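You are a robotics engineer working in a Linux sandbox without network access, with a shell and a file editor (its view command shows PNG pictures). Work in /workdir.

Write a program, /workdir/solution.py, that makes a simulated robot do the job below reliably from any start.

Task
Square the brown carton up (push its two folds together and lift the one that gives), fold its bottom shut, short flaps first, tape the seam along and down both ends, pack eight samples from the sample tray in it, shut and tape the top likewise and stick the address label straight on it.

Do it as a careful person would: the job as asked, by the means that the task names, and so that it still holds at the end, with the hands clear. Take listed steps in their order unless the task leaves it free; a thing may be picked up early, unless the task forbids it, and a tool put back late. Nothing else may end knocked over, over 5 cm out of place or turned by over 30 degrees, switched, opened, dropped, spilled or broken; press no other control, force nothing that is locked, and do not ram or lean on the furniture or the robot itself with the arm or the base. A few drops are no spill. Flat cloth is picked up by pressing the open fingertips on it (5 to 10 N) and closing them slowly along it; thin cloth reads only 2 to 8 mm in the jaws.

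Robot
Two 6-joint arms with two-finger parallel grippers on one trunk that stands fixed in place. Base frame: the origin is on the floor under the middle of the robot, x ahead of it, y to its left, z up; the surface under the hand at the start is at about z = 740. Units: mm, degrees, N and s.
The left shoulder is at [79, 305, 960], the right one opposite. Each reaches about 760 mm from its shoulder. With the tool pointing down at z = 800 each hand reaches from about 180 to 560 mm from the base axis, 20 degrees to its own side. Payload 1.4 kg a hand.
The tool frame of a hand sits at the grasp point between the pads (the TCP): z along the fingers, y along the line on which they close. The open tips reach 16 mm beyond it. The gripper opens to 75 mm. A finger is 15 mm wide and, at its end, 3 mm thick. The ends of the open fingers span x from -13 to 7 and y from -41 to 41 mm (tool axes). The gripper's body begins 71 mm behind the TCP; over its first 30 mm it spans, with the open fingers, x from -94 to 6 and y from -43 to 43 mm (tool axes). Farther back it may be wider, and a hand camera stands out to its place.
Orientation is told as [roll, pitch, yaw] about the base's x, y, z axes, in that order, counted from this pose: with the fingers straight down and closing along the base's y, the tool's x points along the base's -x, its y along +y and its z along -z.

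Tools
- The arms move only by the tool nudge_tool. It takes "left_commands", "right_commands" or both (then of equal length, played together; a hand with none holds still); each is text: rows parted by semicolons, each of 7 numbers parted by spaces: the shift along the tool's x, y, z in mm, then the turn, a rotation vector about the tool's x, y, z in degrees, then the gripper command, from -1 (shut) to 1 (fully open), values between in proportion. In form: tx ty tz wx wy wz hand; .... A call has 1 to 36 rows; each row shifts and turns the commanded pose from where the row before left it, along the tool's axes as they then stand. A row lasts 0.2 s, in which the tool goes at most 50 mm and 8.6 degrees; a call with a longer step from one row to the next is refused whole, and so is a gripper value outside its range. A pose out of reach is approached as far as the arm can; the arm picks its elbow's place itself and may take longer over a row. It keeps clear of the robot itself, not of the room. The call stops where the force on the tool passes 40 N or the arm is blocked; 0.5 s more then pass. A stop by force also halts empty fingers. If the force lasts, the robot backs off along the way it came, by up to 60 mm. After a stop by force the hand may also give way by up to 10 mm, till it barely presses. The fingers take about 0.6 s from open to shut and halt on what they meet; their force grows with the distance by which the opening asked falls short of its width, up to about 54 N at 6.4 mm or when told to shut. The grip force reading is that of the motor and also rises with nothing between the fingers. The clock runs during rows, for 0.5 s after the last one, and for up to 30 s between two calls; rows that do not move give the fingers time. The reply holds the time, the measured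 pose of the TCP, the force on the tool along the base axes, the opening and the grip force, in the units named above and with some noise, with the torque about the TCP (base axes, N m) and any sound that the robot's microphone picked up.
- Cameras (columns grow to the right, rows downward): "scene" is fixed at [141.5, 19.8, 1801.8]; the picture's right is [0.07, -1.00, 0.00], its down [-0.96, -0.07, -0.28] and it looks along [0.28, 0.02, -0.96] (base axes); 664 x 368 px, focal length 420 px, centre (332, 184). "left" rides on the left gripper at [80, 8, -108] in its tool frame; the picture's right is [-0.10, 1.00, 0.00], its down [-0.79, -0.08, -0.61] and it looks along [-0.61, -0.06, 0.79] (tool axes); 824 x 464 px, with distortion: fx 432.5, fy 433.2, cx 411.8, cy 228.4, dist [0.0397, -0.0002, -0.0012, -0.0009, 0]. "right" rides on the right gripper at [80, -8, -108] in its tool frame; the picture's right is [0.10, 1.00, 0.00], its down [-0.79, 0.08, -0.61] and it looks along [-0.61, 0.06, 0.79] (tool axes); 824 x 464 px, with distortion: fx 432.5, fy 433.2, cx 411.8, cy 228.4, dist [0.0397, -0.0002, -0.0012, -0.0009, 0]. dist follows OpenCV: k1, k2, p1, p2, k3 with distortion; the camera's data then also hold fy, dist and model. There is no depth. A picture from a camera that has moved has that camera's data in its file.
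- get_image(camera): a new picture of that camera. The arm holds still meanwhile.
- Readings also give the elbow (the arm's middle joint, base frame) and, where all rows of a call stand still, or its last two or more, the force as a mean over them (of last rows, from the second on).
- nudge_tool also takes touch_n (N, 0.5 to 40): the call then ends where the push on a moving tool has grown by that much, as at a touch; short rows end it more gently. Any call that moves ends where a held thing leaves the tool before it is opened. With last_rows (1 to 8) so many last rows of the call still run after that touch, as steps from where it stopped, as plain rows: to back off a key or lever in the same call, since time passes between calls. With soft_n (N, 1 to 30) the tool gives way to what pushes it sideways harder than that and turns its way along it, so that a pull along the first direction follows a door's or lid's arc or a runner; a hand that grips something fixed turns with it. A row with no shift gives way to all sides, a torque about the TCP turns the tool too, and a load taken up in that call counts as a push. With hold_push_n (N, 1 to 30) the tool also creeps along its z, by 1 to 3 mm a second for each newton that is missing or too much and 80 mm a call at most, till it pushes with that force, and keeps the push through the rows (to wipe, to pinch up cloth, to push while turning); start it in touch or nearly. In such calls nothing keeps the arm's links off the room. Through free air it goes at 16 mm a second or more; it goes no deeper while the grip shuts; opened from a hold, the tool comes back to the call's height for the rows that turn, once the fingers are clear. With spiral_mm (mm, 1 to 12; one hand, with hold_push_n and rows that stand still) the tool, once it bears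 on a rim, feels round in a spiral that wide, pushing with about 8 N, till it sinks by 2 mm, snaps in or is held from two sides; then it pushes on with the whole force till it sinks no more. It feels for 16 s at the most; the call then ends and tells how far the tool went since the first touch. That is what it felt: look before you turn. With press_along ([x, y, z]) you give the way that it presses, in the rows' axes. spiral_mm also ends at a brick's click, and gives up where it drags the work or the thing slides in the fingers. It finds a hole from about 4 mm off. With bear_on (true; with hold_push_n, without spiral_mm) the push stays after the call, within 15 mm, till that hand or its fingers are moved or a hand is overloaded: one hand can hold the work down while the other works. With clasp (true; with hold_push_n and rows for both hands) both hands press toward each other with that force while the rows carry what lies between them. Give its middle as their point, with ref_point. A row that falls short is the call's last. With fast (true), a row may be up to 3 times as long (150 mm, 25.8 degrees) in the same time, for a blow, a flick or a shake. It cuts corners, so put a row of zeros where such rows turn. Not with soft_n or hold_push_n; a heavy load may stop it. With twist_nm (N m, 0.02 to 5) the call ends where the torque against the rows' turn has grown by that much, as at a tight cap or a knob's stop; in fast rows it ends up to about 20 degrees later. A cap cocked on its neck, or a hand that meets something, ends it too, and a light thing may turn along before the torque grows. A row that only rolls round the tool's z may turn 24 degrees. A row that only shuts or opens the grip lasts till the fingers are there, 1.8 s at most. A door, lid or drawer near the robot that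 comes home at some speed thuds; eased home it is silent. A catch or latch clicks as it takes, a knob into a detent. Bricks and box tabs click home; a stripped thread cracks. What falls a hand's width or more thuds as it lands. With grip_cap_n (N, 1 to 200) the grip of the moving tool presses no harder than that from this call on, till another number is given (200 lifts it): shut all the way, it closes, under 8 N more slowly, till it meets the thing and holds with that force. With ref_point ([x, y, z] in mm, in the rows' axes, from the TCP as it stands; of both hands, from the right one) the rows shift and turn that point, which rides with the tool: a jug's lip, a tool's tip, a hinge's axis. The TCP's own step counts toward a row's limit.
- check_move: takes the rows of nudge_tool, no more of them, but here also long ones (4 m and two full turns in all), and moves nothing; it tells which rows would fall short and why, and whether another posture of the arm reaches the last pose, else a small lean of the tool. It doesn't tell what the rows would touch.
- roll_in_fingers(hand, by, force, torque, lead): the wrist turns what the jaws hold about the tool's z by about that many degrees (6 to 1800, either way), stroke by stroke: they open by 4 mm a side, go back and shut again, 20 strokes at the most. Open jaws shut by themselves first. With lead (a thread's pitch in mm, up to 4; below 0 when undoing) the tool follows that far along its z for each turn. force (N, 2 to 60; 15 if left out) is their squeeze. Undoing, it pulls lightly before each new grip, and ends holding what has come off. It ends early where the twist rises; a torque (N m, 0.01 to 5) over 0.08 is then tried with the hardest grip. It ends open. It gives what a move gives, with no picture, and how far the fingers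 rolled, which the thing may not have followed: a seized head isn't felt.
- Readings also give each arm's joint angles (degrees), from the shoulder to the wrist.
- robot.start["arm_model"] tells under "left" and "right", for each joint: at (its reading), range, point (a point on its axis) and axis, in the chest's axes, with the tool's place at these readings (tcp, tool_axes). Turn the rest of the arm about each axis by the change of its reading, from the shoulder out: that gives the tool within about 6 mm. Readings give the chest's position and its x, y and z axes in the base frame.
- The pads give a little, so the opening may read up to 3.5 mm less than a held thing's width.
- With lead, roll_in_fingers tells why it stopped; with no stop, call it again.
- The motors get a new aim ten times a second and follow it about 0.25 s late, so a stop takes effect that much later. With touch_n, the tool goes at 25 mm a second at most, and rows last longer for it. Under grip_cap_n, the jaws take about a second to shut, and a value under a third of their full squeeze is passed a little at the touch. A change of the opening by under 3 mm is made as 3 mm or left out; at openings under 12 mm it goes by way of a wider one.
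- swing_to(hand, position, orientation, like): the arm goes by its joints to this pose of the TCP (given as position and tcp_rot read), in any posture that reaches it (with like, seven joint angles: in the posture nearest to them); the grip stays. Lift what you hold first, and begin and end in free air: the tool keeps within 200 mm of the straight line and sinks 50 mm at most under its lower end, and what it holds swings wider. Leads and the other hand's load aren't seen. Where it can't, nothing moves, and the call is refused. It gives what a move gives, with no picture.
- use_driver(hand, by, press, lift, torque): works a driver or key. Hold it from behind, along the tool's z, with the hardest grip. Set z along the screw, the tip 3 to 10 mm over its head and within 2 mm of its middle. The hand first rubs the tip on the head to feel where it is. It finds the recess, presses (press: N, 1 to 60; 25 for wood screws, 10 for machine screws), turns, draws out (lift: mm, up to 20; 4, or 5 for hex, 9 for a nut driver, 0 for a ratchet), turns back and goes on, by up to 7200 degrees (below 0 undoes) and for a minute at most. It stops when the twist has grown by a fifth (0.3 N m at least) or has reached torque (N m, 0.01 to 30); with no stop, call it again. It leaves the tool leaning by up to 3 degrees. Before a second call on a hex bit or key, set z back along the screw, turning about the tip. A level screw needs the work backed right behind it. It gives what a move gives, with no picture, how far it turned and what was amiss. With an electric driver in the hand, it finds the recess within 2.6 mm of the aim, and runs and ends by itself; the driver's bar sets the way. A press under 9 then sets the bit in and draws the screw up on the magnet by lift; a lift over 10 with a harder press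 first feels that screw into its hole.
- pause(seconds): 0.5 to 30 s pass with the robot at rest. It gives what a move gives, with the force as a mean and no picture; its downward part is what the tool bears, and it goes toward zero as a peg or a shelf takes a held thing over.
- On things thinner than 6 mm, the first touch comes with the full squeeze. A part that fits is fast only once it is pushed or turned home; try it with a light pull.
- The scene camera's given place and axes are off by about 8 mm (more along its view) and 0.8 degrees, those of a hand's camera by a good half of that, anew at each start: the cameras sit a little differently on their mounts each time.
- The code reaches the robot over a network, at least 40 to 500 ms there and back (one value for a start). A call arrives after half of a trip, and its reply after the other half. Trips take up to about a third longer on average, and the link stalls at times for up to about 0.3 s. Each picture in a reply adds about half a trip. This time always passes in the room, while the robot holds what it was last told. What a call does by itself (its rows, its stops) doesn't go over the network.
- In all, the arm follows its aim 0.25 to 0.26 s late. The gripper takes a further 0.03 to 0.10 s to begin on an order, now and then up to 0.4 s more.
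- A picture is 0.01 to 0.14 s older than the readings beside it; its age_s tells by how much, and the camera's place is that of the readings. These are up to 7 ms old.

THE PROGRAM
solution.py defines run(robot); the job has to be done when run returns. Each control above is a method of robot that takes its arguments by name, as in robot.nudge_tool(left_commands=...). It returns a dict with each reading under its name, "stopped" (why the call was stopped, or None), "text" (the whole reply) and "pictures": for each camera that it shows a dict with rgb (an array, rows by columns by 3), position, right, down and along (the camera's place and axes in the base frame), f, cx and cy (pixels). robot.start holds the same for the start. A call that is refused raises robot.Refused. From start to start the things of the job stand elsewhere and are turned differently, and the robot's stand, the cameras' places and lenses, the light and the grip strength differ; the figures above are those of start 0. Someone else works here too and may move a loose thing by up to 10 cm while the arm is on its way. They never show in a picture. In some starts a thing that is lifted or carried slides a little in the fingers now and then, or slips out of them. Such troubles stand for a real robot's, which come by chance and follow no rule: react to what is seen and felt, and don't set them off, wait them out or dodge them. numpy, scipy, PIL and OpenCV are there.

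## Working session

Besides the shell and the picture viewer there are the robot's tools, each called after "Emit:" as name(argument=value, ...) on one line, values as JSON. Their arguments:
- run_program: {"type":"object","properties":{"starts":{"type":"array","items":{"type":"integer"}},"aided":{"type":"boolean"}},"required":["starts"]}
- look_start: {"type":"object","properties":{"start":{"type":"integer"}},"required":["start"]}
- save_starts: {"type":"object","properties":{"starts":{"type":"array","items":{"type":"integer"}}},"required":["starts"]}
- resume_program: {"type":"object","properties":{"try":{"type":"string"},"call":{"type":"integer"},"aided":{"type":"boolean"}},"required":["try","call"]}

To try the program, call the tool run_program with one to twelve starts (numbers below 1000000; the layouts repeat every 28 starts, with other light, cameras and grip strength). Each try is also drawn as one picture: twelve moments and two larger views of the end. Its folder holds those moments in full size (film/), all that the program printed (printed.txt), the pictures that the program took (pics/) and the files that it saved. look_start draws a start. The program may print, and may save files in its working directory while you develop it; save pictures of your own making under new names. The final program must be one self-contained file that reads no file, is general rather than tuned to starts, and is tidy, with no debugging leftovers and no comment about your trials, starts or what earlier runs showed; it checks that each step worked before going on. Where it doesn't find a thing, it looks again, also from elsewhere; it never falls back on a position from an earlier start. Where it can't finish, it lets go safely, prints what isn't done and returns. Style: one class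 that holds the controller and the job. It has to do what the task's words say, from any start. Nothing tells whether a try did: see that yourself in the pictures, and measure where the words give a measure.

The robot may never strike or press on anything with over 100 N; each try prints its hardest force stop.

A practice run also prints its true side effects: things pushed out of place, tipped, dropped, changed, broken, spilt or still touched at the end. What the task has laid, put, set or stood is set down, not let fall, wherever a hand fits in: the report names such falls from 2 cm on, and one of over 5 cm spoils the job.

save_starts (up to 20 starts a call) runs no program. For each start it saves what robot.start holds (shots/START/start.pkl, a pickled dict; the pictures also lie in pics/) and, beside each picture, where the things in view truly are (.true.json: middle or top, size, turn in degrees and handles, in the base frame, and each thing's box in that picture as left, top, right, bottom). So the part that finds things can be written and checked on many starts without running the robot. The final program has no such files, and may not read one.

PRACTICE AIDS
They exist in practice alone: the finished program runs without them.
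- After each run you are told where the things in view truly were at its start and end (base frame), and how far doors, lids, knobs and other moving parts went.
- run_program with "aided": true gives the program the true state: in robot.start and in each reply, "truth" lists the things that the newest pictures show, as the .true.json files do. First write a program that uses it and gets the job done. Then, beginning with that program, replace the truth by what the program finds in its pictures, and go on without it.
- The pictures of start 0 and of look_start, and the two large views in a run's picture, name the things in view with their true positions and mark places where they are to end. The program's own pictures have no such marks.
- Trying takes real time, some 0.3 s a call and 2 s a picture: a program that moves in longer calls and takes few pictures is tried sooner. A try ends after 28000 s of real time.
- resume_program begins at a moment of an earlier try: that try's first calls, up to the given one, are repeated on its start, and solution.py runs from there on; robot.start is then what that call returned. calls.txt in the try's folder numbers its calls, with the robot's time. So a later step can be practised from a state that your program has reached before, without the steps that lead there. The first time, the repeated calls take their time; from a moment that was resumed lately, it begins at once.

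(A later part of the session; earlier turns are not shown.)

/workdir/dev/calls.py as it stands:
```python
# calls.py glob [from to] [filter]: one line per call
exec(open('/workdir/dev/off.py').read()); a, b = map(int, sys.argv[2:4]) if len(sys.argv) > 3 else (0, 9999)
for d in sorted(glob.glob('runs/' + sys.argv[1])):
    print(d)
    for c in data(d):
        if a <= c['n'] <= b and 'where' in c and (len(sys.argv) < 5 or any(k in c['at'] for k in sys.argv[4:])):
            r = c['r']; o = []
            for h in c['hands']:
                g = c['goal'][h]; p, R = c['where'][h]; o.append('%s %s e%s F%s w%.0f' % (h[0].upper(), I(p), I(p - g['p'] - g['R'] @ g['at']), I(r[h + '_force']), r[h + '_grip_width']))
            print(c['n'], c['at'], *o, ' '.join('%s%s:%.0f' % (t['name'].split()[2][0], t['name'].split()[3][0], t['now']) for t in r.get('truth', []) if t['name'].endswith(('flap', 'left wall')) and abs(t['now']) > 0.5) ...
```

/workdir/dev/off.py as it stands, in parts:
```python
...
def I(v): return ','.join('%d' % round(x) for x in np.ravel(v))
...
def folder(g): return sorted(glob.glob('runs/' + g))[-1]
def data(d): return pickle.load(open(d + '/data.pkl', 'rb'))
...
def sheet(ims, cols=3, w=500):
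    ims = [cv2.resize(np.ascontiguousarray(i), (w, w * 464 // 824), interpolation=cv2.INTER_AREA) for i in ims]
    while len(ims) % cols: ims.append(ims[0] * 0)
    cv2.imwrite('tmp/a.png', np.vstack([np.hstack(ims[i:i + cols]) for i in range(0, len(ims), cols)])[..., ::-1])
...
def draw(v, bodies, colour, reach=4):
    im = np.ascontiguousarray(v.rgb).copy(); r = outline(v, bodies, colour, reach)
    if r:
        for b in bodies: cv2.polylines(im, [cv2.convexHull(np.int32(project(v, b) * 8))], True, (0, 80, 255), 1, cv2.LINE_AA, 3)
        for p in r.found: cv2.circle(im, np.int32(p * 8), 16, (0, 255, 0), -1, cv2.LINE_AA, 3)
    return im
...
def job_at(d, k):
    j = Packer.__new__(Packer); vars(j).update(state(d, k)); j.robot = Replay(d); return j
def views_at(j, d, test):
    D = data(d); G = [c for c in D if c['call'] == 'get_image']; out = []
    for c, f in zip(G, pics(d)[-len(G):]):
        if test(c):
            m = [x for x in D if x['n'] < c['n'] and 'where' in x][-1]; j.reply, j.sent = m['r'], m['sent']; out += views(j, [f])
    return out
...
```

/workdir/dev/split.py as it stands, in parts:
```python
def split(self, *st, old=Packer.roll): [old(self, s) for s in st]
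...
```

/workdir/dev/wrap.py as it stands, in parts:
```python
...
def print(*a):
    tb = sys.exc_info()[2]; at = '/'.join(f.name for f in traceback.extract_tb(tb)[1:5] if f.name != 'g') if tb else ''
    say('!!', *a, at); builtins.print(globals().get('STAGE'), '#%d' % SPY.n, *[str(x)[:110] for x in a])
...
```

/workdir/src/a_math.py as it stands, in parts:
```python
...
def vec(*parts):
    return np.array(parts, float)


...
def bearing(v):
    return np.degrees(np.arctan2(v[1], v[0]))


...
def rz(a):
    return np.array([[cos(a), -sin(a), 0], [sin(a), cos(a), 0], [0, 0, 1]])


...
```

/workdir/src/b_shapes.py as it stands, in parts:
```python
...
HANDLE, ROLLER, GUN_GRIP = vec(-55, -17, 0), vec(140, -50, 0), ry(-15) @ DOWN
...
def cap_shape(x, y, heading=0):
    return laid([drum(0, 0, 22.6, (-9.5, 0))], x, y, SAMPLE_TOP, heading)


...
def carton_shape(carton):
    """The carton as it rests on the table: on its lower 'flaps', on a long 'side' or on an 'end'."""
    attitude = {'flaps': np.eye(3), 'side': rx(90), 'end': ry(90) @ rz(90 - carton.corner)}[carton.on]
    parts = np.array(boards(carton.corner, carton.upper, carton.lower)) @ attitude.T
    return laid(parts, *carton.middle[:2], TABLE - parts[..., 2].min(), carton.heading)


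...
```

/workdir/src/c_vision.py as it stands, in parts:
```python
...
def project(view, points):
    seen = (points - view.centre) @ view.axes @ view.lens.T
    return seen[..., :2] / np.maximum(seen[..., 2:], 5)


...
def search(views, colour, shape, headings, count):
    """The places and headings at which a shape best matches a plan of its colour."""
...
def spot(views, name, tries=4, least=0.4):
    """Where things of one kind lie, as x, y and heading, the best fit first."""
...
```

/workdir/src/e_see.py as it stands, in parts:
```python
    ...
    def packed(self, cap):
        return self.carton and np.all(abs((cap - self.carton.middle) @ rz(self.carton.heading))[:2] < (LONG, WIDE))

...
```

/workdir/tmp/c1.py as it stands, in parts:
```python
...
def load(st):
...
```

View /workdir/tmp/a.png

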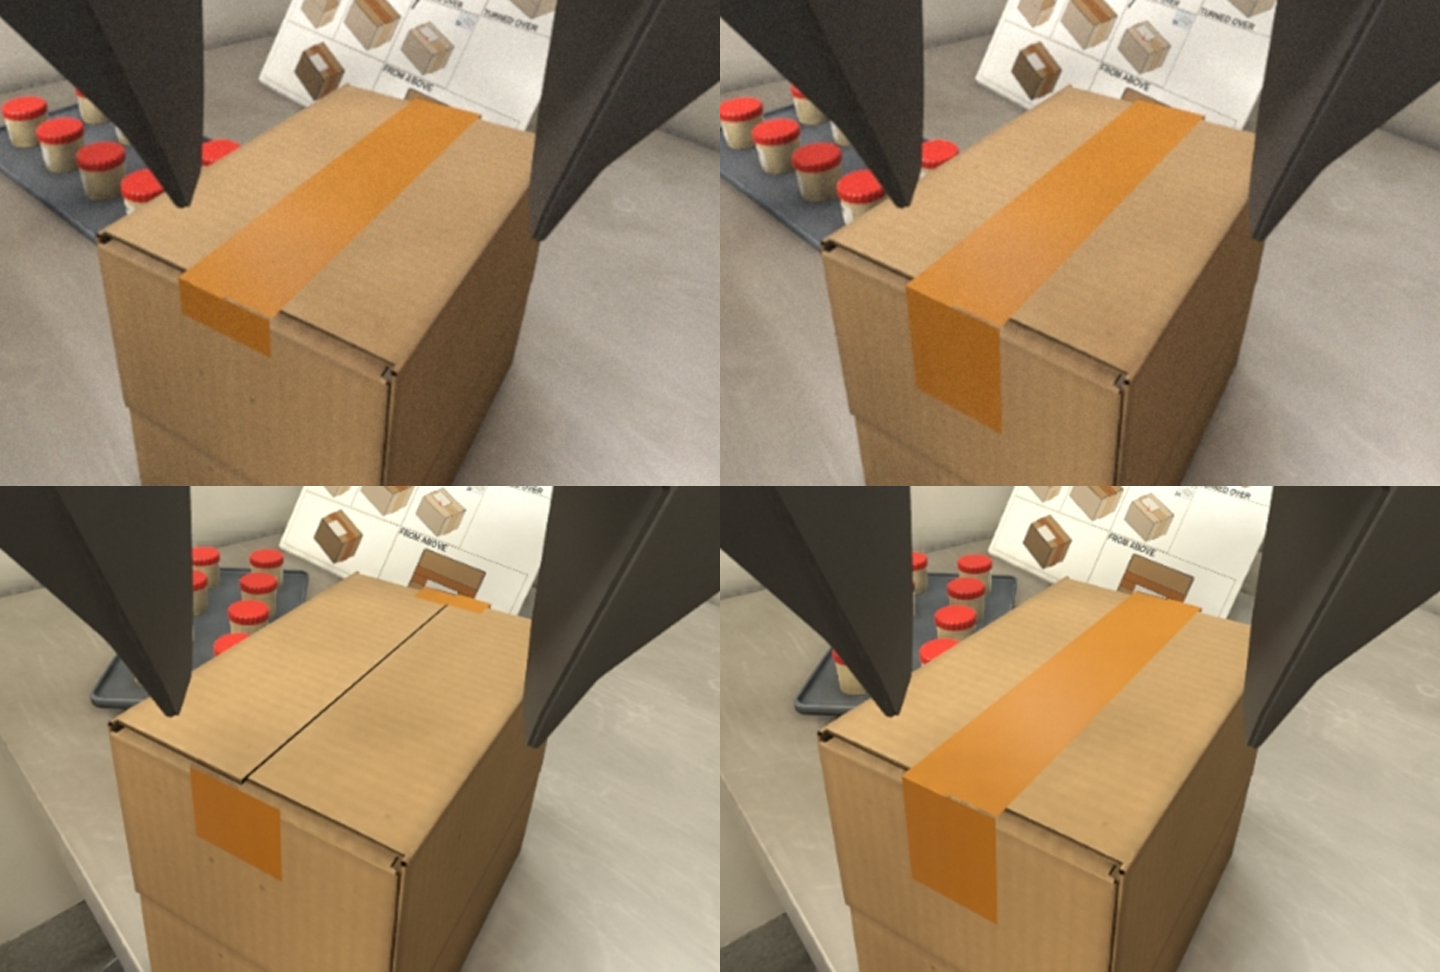

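```bash
cd /workdir && cat dev/off.py | head -60; cat > dev/gun.py <<'E'
import sys,glob,pickle,re
exec(''.join(open(f).read() for f in sorted(glob.glob('/workdir/src/*.py'))))
def T(d,n): return ([t for t in d['r'].get('truth',[]) if t['name'].endswith(n)]+[None])[0]
for run in sorted(sum([glob.glob('/workdir/runs/'+g) for g in sys.argv[1:]],[])):
    try: D=pickle.load(open(run+'/data.pkl','rb'))
    except Exception: continue
    L=open(run+'/log.txt').read().splitlines()
    lat=[(int(l.split()[0][1:]),re.search(r'roller \S+?,(\S+?),',l).group(1)) for l in L if ' roll -95' in l and 'roller' in l]
    out=[]
    for n,y in lat:
        k=[i for i,d in enumerate(D) if d['n']==n][0]
        j=max(i for i in range(k) if D[i]['at'].startswith('take') and D[i]['call']=='get_image')
        s=''
        for i in (j+2,j+3,j+4,k):
            d=D[i]; g=T(d,'red tape gun')
            if not g: s+=' -'; continue
            p,R=d['where']['right']; p=p-R@d['goal']['right']['at']; G=R@GUN_GRIP.T
            c,h=(vec(*g['centre'])-p)@G,(vec(*g['handles'][0])-p)@G
            s+=' (%3.0f,%3.0f,%3.0f p%4.1f)'%(*c,bearing(((c-h)[0],(c-h)[2])))
        out.append('y%3s F%2.0f'%(y,D[j+3]['r']['right_grip_force'])+s)
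    for o in out: print(run[14:],o)
E
python3 dev/gun.py '085*' '087*' '089*'
```

```text
# offline helpers: load sources, replay pictures of a run
import glob, json, pickle, time, os, sys
os.chdir('/workdir'); exec(''.join(open(f).read() for f in sorted(glob.glob('src/*.py'))))
np.set_printoptions(precision=1, suppress=True, linewidth=190)
def I(v): return ','.join('%d' % round(x) for x in np.ravel(v))
def F1(v): return ','.join('%.1f' % x for x in np.ravel(v))
def folder(g): return sorted(glob.glob('runs/' + g))[-1]
def data(d): return pickle.load(open(d + '/data.pkl', 'rb'))
def shot(fn):
    j = json.load(open(fn[:-4] + '.json')); j['rgb'] = cv2.imread(fn)[..., ::-1]; j['position'] = np.array(j['position']); return j
class Replay:
    def __init__(s, d): s.d = d; s.start = pickle.load(open('shots/%d/start.pkl' % (int(d.split('start')[1]) % 28), 'rb'))
    def get_image(s, camera): return {'pictures': {camera: shot(s.fn)}}
def pics(d): return [f for f in sorted(glob.glob(d + '/pics/*.png')) if '/000_' not in f]
def views(job, files):
    out = []
    for fn in files:
        job.robot.fn = fn; v = job.look(fn.split('_')[-1][:-4]); v.fn = fn; out.append(v)
    return out
def sheet(ims, cols=3, w=500):
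    ims = [cv2.resize(np.ascontiguousarray(i), (w, w * 464 // 824), interpolation=cv2.INTER_AREA) for i in ims]
    while len(ims) % cols: ims.append(ims[0] * 0)
    cv2.imwrite('tmp/a.png', np.vstack([np.hstack(ims[i:i + cols]) for i in range(0, len(ims), cols)])[..., ::-1])
LAY = pickle.load(open('dev/layouts.pkl', 'rb'))
def draw(v, bodies, colour, reach=4):
    im = np.ascontiguousarray(v.rgb).copy(); r = outline(v, bodies, colour, reach)
    if r:
        for b in bodies: cv2.polylines(im, [cv2.convexHull(np.int32(project(v, b) * 8))], True, (0, 80, 255), 1, cv2.LINE_AA, 3)
        for p in r.found: cv2.circle(im, np.int32(p * 8), 16, (0, 255, 0), -1, cv2.LINE_AA, 3)
    return im
def state(d, k): return pickle.loads(pickle.load(open(d + '/states.pkl', 'rb'))[k])[1]
def gauge(st, start):
    "true -> gauge, 2D rigid, from the survey"
    l = LAY[start % 28]; J = np.array([x['centre'] if isinstance(x, dict) else x for x in l['samples']], float)[:, :2]; L = vec(*l['address label']['centre'][:2])
    A = np.array([J[norm(J - s).argmin()] for s in st['samples']] + [L] * 4); B = np.array(list(st['samples']) + [st['label'][:2]] * 4)
    H = (A - A.mean(0)).T @ (B - B.mean(0)); R = rz(bearing((H[0, 0] + H[1, 1], H[0, 1] - H[1, 0])))
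    return lambda p: R @ (vec(*p) - [*A.mean(0), 0]) + [*B.mean(0), 0]
def job_at(d, k):
    j = Packer.__new__(Packer); vars(j).update(state(d, k)); j.robot = Replay(d); return j
def views_at(j, d, test):
    D = data(d); G = [c for c in D if c['call'] == 'get_image']; out = []
    for c, f in zip(G, pics(d)[-len(G):]):
        if test(c):
            m = [x for x in D if x['n'] < c['n'] and 'where' in x][-1]; j.reply, j.sent = m['r'], m['sent']; out += views(j, [f])
    return out
def ncall(d, k): return pickle.loads(pickle.load(open(d + '/states.pkl', 'rb'))[k])[0]
085_start29 y -6 F53 ( 59, 22,  2 p 0.1) ( 58, 21,  2 p-0.4) ( 55, 19, -4 p-1.1) ( 56, 20, -1 p-0.6)
085_start29 y-10 F53 ( 61, 23,  4 p 0.2) ( 61, 23,  5 p 0.2) ( 57, 19, -2 p-0.8) ( 58, 19,  0 p-0.0)
085_start30 y -4 F59 ( 50, 16, -0 p-0.1) ( 51, 18,  0 p-0.1) ( 54, 15, -0 p 0.2) ( 53, 16, -2 p 0.1)
085_start30 y -1 F59 ( 52, 17,  0 p 0.4) ( 53, 18,  0 p 0.1) ( 55, 16,  1 p 0.5) ( 54, 16, -3 p-0.2)
085_start32 y -7 F51 ( 51, 14,  4 p 0.4) ( 52, 16,  5 p 0.4) ( 53, 13,  5 p 0.2) ( 53, 15,  3 p 0.2)
085_start32 y -4 F51 ( 51, 14,  3 p-0.1) ( 51, 16,  5 p-0.2) ( 52, 13,  5 p 0.0) ( 53, 16,  4 p-0.2)
085_start33 y -7 F57 ( 55, 20,  4 p 0.3) ( 56, 20,  4 p 0.4) ( 54, 17,  1 p-0.2) ( 54, 18, -0 p-0.0)
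085_start33 y -5 F57 ( 60, 21,  3 p 0.2) ( 60, 22,  4 p 0.9) ( 59, 18,  1 p-0.3) ( 59, 18, -1 p-0.6)
085_start34 y -1 F58 ( 61, 21,  3 p 0.1) ( 60, 22,  3 p 0.0) ( 58, 21, -2 p-0.5) ( 59, 21, -2 p-0.4)
085_start37 y -6 F52 ( 69, 18,  1 p 0.3) ( 69, 18,  0 p-0.2) ( 61, 23,  2 p-0.3) ( 63, 27,  4 p-0.1)
085_start44 y -1 F54 ( 63, 13, -1 p-0.0) ( 64, 13, -1 p-0.3) ( 60, 24,  5 p-0.3) ( 61, 23,  3 p-0.0)
085_start44 y  1 F54 ( 59, 14, -2 p-0.2) ( 60, 12, -1 p-0.2) ( 56, 22,  7 p-0.1) ( 58, 23,  1 p-0.2)
085_start53 y -1 F55 ( 68, 18, -0 p 0.1) ( 68, 18,  0 p 0.0) ( 62, 25,  2 p 0.2) ( 65, 26,  2 p 0.2)
085_start53 y  1 F55 ( 74, 19,  1 p 0.2) ( 74, 18,  1 p 0.4) ( 67, 25,  3 p 0.0) ( 70, 26,  3 p-0.3)
087_start43 y -2 F59 ( 58, 16,  0 p-0.3) ( 58, 16, -0 p-0.3) ( 57, 20,  1 p-0.5) ( 56, 19,  0 p-0.6)
087_start43 y -1 F59 ( 57, 17,  2 p 0.0) ( 59, 17,  1 p 0.3) ( 57, 19,  2 p-0.2) ( 56, 19,  1 p-0.7)
087_start45 y  1 F60 ( 65, 19,  1 p 0.1) ( 66, 19,  1 p 0.3) ( 62, 25, -0 p-2.6) ( 62, 25, -1 p-3.1)
087_start45 y  4 F60 ( 66, 17,  1 p-0.1) ( 66, 18,  1 p 0.0) ( 61, 24,  1 p-2.7) ( 63, 25,  1 p-2.6)
087_start45 y  5 F60 ( 66, 18, -1 p 0.0) ( 66, 19, -1 p 0.1) ( 62, 24,  1 p-0.2) ( 62, 25,  1 p-0.5)
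089_start67 y -8 F55 ( 59, 16,  2 p 0.3) ( 59, 16,  3 p 0.2) ( 57, 20,  5 p-0.3) ( 58, 21,  4 p 0.5)
089_start67 y -2 F55 ( 59, 15, -1 p 0.2) ( 59, 16, -1 p-0.2) ( 58, 20,  3 p-0.3) ( 60, 20,  0 p-0.2)
089_start68 y -5 F53 ( 63, 18,  2 p-0.1) ( 64, 19,  3 p-0.1) ( 62, 25,  1 p 0.1) ( 60, 24, -1 p-0.5)
089_start68 y -8 F53 ( 62, 19,  2 p 0.2) ( 63, 21,  4 p 0.7) ( 61, 24,  1 p 0.2) ( 59, 24, -0 p-0.0)
089_start70 y -6 F53 ( 60, 20,  1 p 0.2) ( 61, 19,  2 p 0.7) ( 61, 21,  1 p 0.3) ( 59, 22, -1 p-0.1)
089_start70 y -2 F53 ( 57, 20, -2 p 0.2) ( 58, 21, -2 p 0.0) ( 57, 20, -3 p 0.1) ( 56, 22, -3 p-0.3)
089_start74 y 17 F57 ( 66, 22, -2 p-0.0) ( 66, 21, -1 p-0.4) ( 64, 22, -8 p-3.6) ( 69, 23, -9 p-4.1)
089_start74 y  2 F57 ( 63, 21,  0 p-0.0) ( 62, 21,  1 p 0.2) ( 61, 21, -3 p-0.5) ( 60, 23, -3 p-0.5)
089_start74 y  1 F57 ( 65, 20,  1 p 0.0) ( 64, 21,  1 p-0.5) ( 63, 21, -2 p-0.4) ( 64, 23, -2 p-1.3)
089_start76 y -5 F60 ( 59, 18,  0 p 0.0) ( 59, 19,  1 p 0.2) ( 57, 20,  3 p-0.0) ( 57, 21,  1 p-0.6)
089_start76 y -7 F60 ( 61, 18, -0 p 0.1) ( 61, 19,  1 p 0.5) ( 59, 22,  2 p-0.1) ( 59, 21,  1 p 0.1)
089_start77 y -5 F54 ( 56, 22,  1 p-0.0) ( 58, 21,  1 p 0.2) ( 58, 19, -2 p 0.1) ( 56, 19, -2 p-0.2)
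089_start77 y -3 F54 ( 55, 21,  1 p-0.0) ( 56, 21,  1 p-0.2) ( 56, 18, -3 p-0.4) ( 55, 19, -3 p-0.9)
089_start80 y 15 F52 ( 56, 20,  0 p-0.2) ( 54, 20,  1 p 0.2) ( 55, 17, -8 p-5.5) ( 54, 18, -8 p-5.8)
089_start80 y  4 F52 ( 56, 20,  1 p-0.1) ( 57, 20,  1 p-0.1) ( 55, 17, -2 p-0.3) ( 55, 18, -4 p-1.0)
089_start80 y -6 F52 ( 58, 20,  2 p-0.0) ( 57, 20,  3 p-0.1) ( 57, 18, -1 p-0.0) ( 56, 19, -1 p-0.1)
089_start82 y -5 F51 ( 57, 14, -1 p-0.1) ( 58, 14, -0 p 0.0) ( 57, 18,  4 p-0.2) ( 58, 18,  1 p 0.1)
089_start82 y -2 F51 ( 56, 13, -0 p 0.1) ( 58, 14, -0 p 0.1) ( 58, 18,  5 p 0.1) ( 57, 19,  2 p-0.2)
```

```bash
cd /workdir; for r in runs/03[5-9]* runs/04[0-3]*; do echo $r $(ls $r/pics | grep right.png | tr '\n' ' ' | sed 's/_right.png//g'); done
```

```text
runs/035_start25
runs/036_start25
runs/037_start25
runs/038_start25
runs/039_start25
runs/040_start25
runs/041_start25
runs/042_start25
runs/043_start25
```

```bash
cd /workdir; python3 dev/gun.py '07*' '08[0-4]*' '06*' | cut -c1-20,72-100 | awk '{printf "%s %s %s| ", $1, $2$3, $NF} NR%4==0{print ""}'; grep -h "^   tape" runs/08[0-7]*/log.txt | awk '{m=0; for(i=2;i<=NF;i++) if ($i!="|" && $i!="nan" && $i<20) m=1; if (m) print}' | head
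```

```text
   tape 43 51/25/47 41/25/40 32/39/45 41/47/47 49/52/49 54/53/48/52 53/42/51 | 65 62 61 | 34 16 13
   tape 50 51/38 46/36 43/44 48/51 52/53 55/55/44/53 58/37/51 | -3 4 -2 | 18 15 12
   tape 41 50/36 46/44 51/52 55/56 57/54 58/55/33/54 61/32/50 | 1 -1 1 | 18 18 19
   tape 37 50 39/34 39/47/41 47/51/31 53/53/27 55/53/32/50 55/41/50 | -2/10 -0/-0 -1/-0 | 14 7 3
   tape 26/44 43/33 42/47 50/53/29 54/54/30 57/54/37 57/52/45/51 54/51/49 | -2/20 -0/0 -1/1 | 10 9 12
   tape 50/55 50/36/49 36/37/42 29/45/35 40/52/34 50/54/41/52 53/54/48/49 55/54/49 | -1/12 0/1 0/1 | 13 11 7
   tape 38/44 43/36/38 30/47/32 37/53/35 50/54/42 54/55/49/52 55/54/53/49 56/56/49 | -1/22 -1/1 -1/3 | 11 13 13
   tape 43/52 51/51 37/36/43 31/46/36 42/51/36 50/53/43 55/53/52/50 55/57/50 | 0/8 0/-1 0/0 | 23 1 -1
   tape 53 54/41 55/32 44/38 42/46/47 49/51/56/54 53/53/51 56/49/51 | -1 -2 0 | 22 19 23
   tape 50 51/41 50/40 46/47 50/52 53/54 55/53/12/51 56/16/48 | -1 -2 -0 | 24 22 23Traceback (most recent call last):
  File "/workdir/dev/gun.py", line 12, in <module>
    j=max(i for i in range(k) if D[i]['at'].startswith('take') and D[i]['call']=='get_image')
ValueError: max() iterable argument is empty
```

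```bash
cd /workdir && for r in runs/07[4-9]* runs/08[0-4]*; do [ -f $r/log.txt ] && grep -E " roll -95| roll -125,-52,38" $r/log.txt | sed -E 's/.*rips ([0-9]+).*roller [-0-9]+,([-0-9]+),.*/r\1 y\2/' | tr '\n' ' ' | sed "s|^|${r:5:3}_${r##*start}: |;s|$|\n|"; done | cut -c1-110
```

```text
077_22: r2 y5 r1 y3 
080_22: r1 y10 r2 y9 
081_22: r2 y12 r2 y2 
083_28: r10 y-1 r8 y-8 
083_31: r10 y-6 r9 y2 r9 y-2 
083_35: r9 y-6 r10 y-7 
083_36: r8 y-5 r9 y-1 r9 y-1 
083_38: r9 y-4 
083_41: r8 y-3 r9 y1 
083_47: r9 y-3 r9 y2 
083_51: r9 y-2 r9 y-2 r10 y3 r10 y0 
084_31: r8 y-4 
```

```bash
cd /workdir && cat > dev/cnt.py <<'E'
exec(open('/workdir/dev/off.py').read())
ims=[]
for g in sys.argv[1:]:
    d=folder(g); j=job_at(d,19)
    vs=views_at(j,d,lambda c:c['at'].startswith('count_samples'))
    v=vs[0]; im=v.rgb.copy()
    caps=spot([v],'sample',12,0.3)
    print(g,[I(((c-j.carton.middle)@rz(j.carton.heading))[:2]) for c in caps], sum(bool(j.packed(c)) for c in caps))
    for c in caps: cv2.polylines(im,[cv2.convexHull(np.int32(project(v,cap_shape(*c)[0])))],True,(0,255,0) if j.packed(c) else (0,0,255),1)
    im[~v.free]//=2; ims.append(im)
sheet(ims,2,700)
E
python3 dev/cnt.py 089_start74 089_start77 089_start80 089_start82
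```

```text
089_start74 ['2,30', '-79,-37', '3,-33', '81,26', '-42,-5', '-80,24', '47,-9'] 7
089_start77 ['2,31', '3,-33', '79,30', '45,-6', '-77,28', '-76,-34', '-43,-3', '-245,31'] 7
089_start80 ['3,31', '4,-35', '-76,-35', '-78,26', '79,27', '45,-5', '-42,-3'] 7
089_start82 ['-76,-34', '1,31', '3,-33', '81,27', '-77,26', '-41,-1', '48,-6'] 7
```

View /workdir/tmp/a.png

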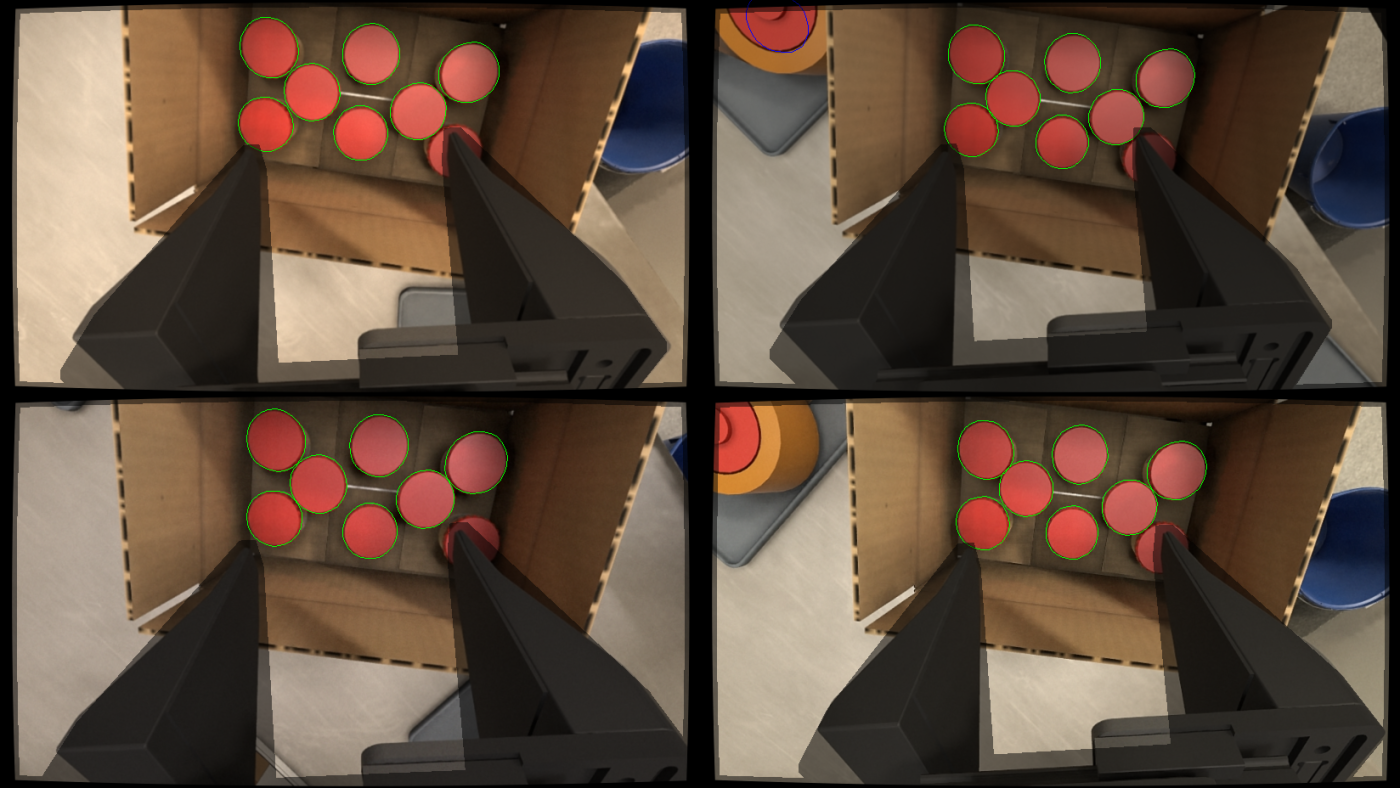

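```bash
cd /workdir && awk '/^== 23/,/^== 25/' runs/089_start76/log.txt | grep -v jars | cut -c1-170; python3 dev/calls.py 089_start76 396 404 | cut -c1-200; awk '/^== 17/,/^== 19/' runs/089_start80/log.txt | cut -c1-330; python3 dev/calls.py 089_start80 395 400 | cut -c1-200
```

```text
== 23 fold_right_flap #378 t1052
#398 carton 490,-41,798 hd 58.6 cor 90.0 42,84,8,84 ok 0.76/3 | T ('431,0,797', 58.0) ft:-9 lt:86 lw:90 bt:41 rt:86 lb:90
== 24 fold_left_flap #398 t1132
!! Mishap: the fingers missed the flap fold_left_flap/__enter__/pinching/expect
#412 carton 489,-34,798 hd 55.5 cor 90.0 42,84,5,84 ok 0.73/54 | T ('432,9,797', 55.0) ft:-9 lt:86 lw:90 rt:86 bt:40
#424 around {'gun': ['468,-269,1'], 'label': ['480,-416,0']} None | T set()
#434 carton 479,-36,798 hd 61.2 cor 90.0 42,83,5,84 ok 0.81/3 | T ('419,2,797', 61.0) ft:-9 lt:86 lw:90 rt:86 bt:41 lb:90
#446 carton 483,-37,798 hd 61.7 cor 90.0 42,84,42,83 ok 0.87/3 | T ('422,0,798', 62.0) ft:42 lt:86 lw:90 rt:86 bt:40 lb:90 fb:90 rb:90 bb:90
== 25 tape #446 t1248
runs/089_start76
399 pinching:1033 L 353,300,977 e6,-1,-2 F-1,-1,0 w75 R 357,-133,918 e4,0,4 F1,1,0 w37 lt:86 lw:90 ft:-9 bt:41 lb:90 fb:90 
400 pinching:1035 R 385,-78,896 e2,0,2 F-2,-2,0 w37 lt:86 ft:-9 lw:90 bt:40 lb:90 fb:90 rt:86 
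401 pinching:1036 R 385,-77,897 e2,1,2 F-1,-1,-1 w0 lt:86 ft:-9 lw:90 bt:40 lb:90 fb:90 rt:86 
402 let_go:669 R 386,-77,897 e3,1,3 F-2,-1,1 w19 lt:86 ft:-9 lw:90 bt:40 lb:90 fb:90 rt:86 
403 let_go:670 R 362,-128,916 e6,1,3 F1,-1,-2 w19 lt:86 lw:90 ft:-9 bt:40 lb:90 
404 back_off:702 L 353,300,977 e6,-1,-2 F0,-1,0 w75 R 360,-127,916 e4,1,3 F1,0,0 w27 lt:86 lw:90 ft:-9 bt:40 lb:90 
== 17 pack #381 t936
#383 take fit 346,469,0 0.4,-1.2,-0.6 1.00
#395 carton 380,-23,798 hd 133.7 cor 90.0 0,1,5,0 ok 0.84/3 | T ('325,-72,797', 134.0) rt:0 ft:1 bt:1 lt:-1 rb:90
   jars -78,-28,770 -45,2,770 78,-29,770 77,31,770 42,-2,770
== 18 pack #395 t968
#397 take fit 370,315,0 0.3,-0.7,0.3 1.00
!! Mishap: the fingers missed the sample pack/take_sample/take/expect
#408 carton 379,-22,798 hd 133.8 cor 90.0 1,1,4,0 ok 0.91/3 | T ('325,-72,797', 134.0) rt:0 ft:1 bt:1 lt:-1 rb:90
   jars -78,-28,770 -45,2,770 78,-29,770 77,31,770 42,-2,770
#420 around {'gun': ['389,-324,0'], 'label': ['384,-468,0'], 'sample': ['359,391,0', '418,242,0']} None | T {('359,393,768', -162.0, 0), ('418,244,768', -171.0, 0)}
#422 take fit 359,391,0 -0.0,0.2,-0.9 1.00
#434 carton 379,-22,798 hd 132.8 cor 90.0 0,2,6,0 ok 0.95/3 | T ('324,-72,797', 134.0) rt:0 ft:1 bt:1 lt:-1 rb:90
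   jars -77,-27,770 -44,3,770 78,-30,770 77,31,770 43,0,770 -2,-33,767
== 19 pack #434 t1030
runs/089_start80
396 take:674 L 371,313,845 e-2,-2,0 F-2,1,0 w65 ft:1 lt:-1 bt:1 
398 take:678 L 369,312,747 e-1,-3,2 F0,0,1 w65 ft:1 lt:-1 bt:1 
399 take:679 L 369,313,747 e-1,-2,2 F-2,0,1 w0 ft:1 lt:-1 bt:1 
400 back_off:702 L 369,313,747 e-1,-2,2 F0,-1,0 w8 R 269,-160,988 e2,2,3 F0,0,0 w75 ft:1 lt:-1 bt:1 
```

```bash
cd /workdir; for r in runs/08[5-9]*; do awk '/^== (4|23) /{f=1} /^== (5|24) /{f=0} f&&/carton/' $r/log.txt | sed -E 's/.*cor [0-9.]+ ([-0-9]+),[-0-9]+,([-0-9]+),.*\) (.*)/\2 \3/' | awk '{s=$1"/"; for(i=2;i<=NF;i++) if ($i ~ /^[fb][tb]:-?[0-9]$/ || $i ~ /^[fb][tb]:-1[0-9]$/) s=s" "$i; printf "%s | ", s}'; done; python3 - <<'E'
exec(open('/workdir/dev/off.py').read())
d=folder('089_start76'); j=job_at(d,23)
vs=views_at(j,d,lambda c:396<=c['n']<=398)
sheet([draw(v,carton_shape(j.carton),'card') for v in vs[:2]]+[cv2.resize(draw(vs[2],carton_shape(j.carton),'card')[100:240,220:470],None,fx=3,fy=3)],2,700)
E
```

```text
-2/ fb:-1 | 43/ | -2/ fb:-1 | 43/ | -1/ fb:-1 | 45/ | -2/ fb:-1 | 43/ | -2/ fb:-1 | -2/ fb:-1 | 2/ fb:-1 | 44/ | -1/ fb:-1 | 43/ | -2/ fb:-1 | 0/ ft:-1 | -2/ fb:-1 | -1/ ft:-1 | -2/ fb:-1 | -1/ ft:-1 | -2/ fb:-1 | -2/ ft:-1 | -1/ fb:-1 | 0/ ft:-1 | -1/ fb:-1 | -2/ ft:-5 | -2/ fb:-1 | 8/ ft:-9 | 0/ fb:-1 | -1/ ft:-1 | -2/ fb:-1 | -1/ ft:-1 | -1/ fb:-1 | -1/ ft:-1 | 
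```

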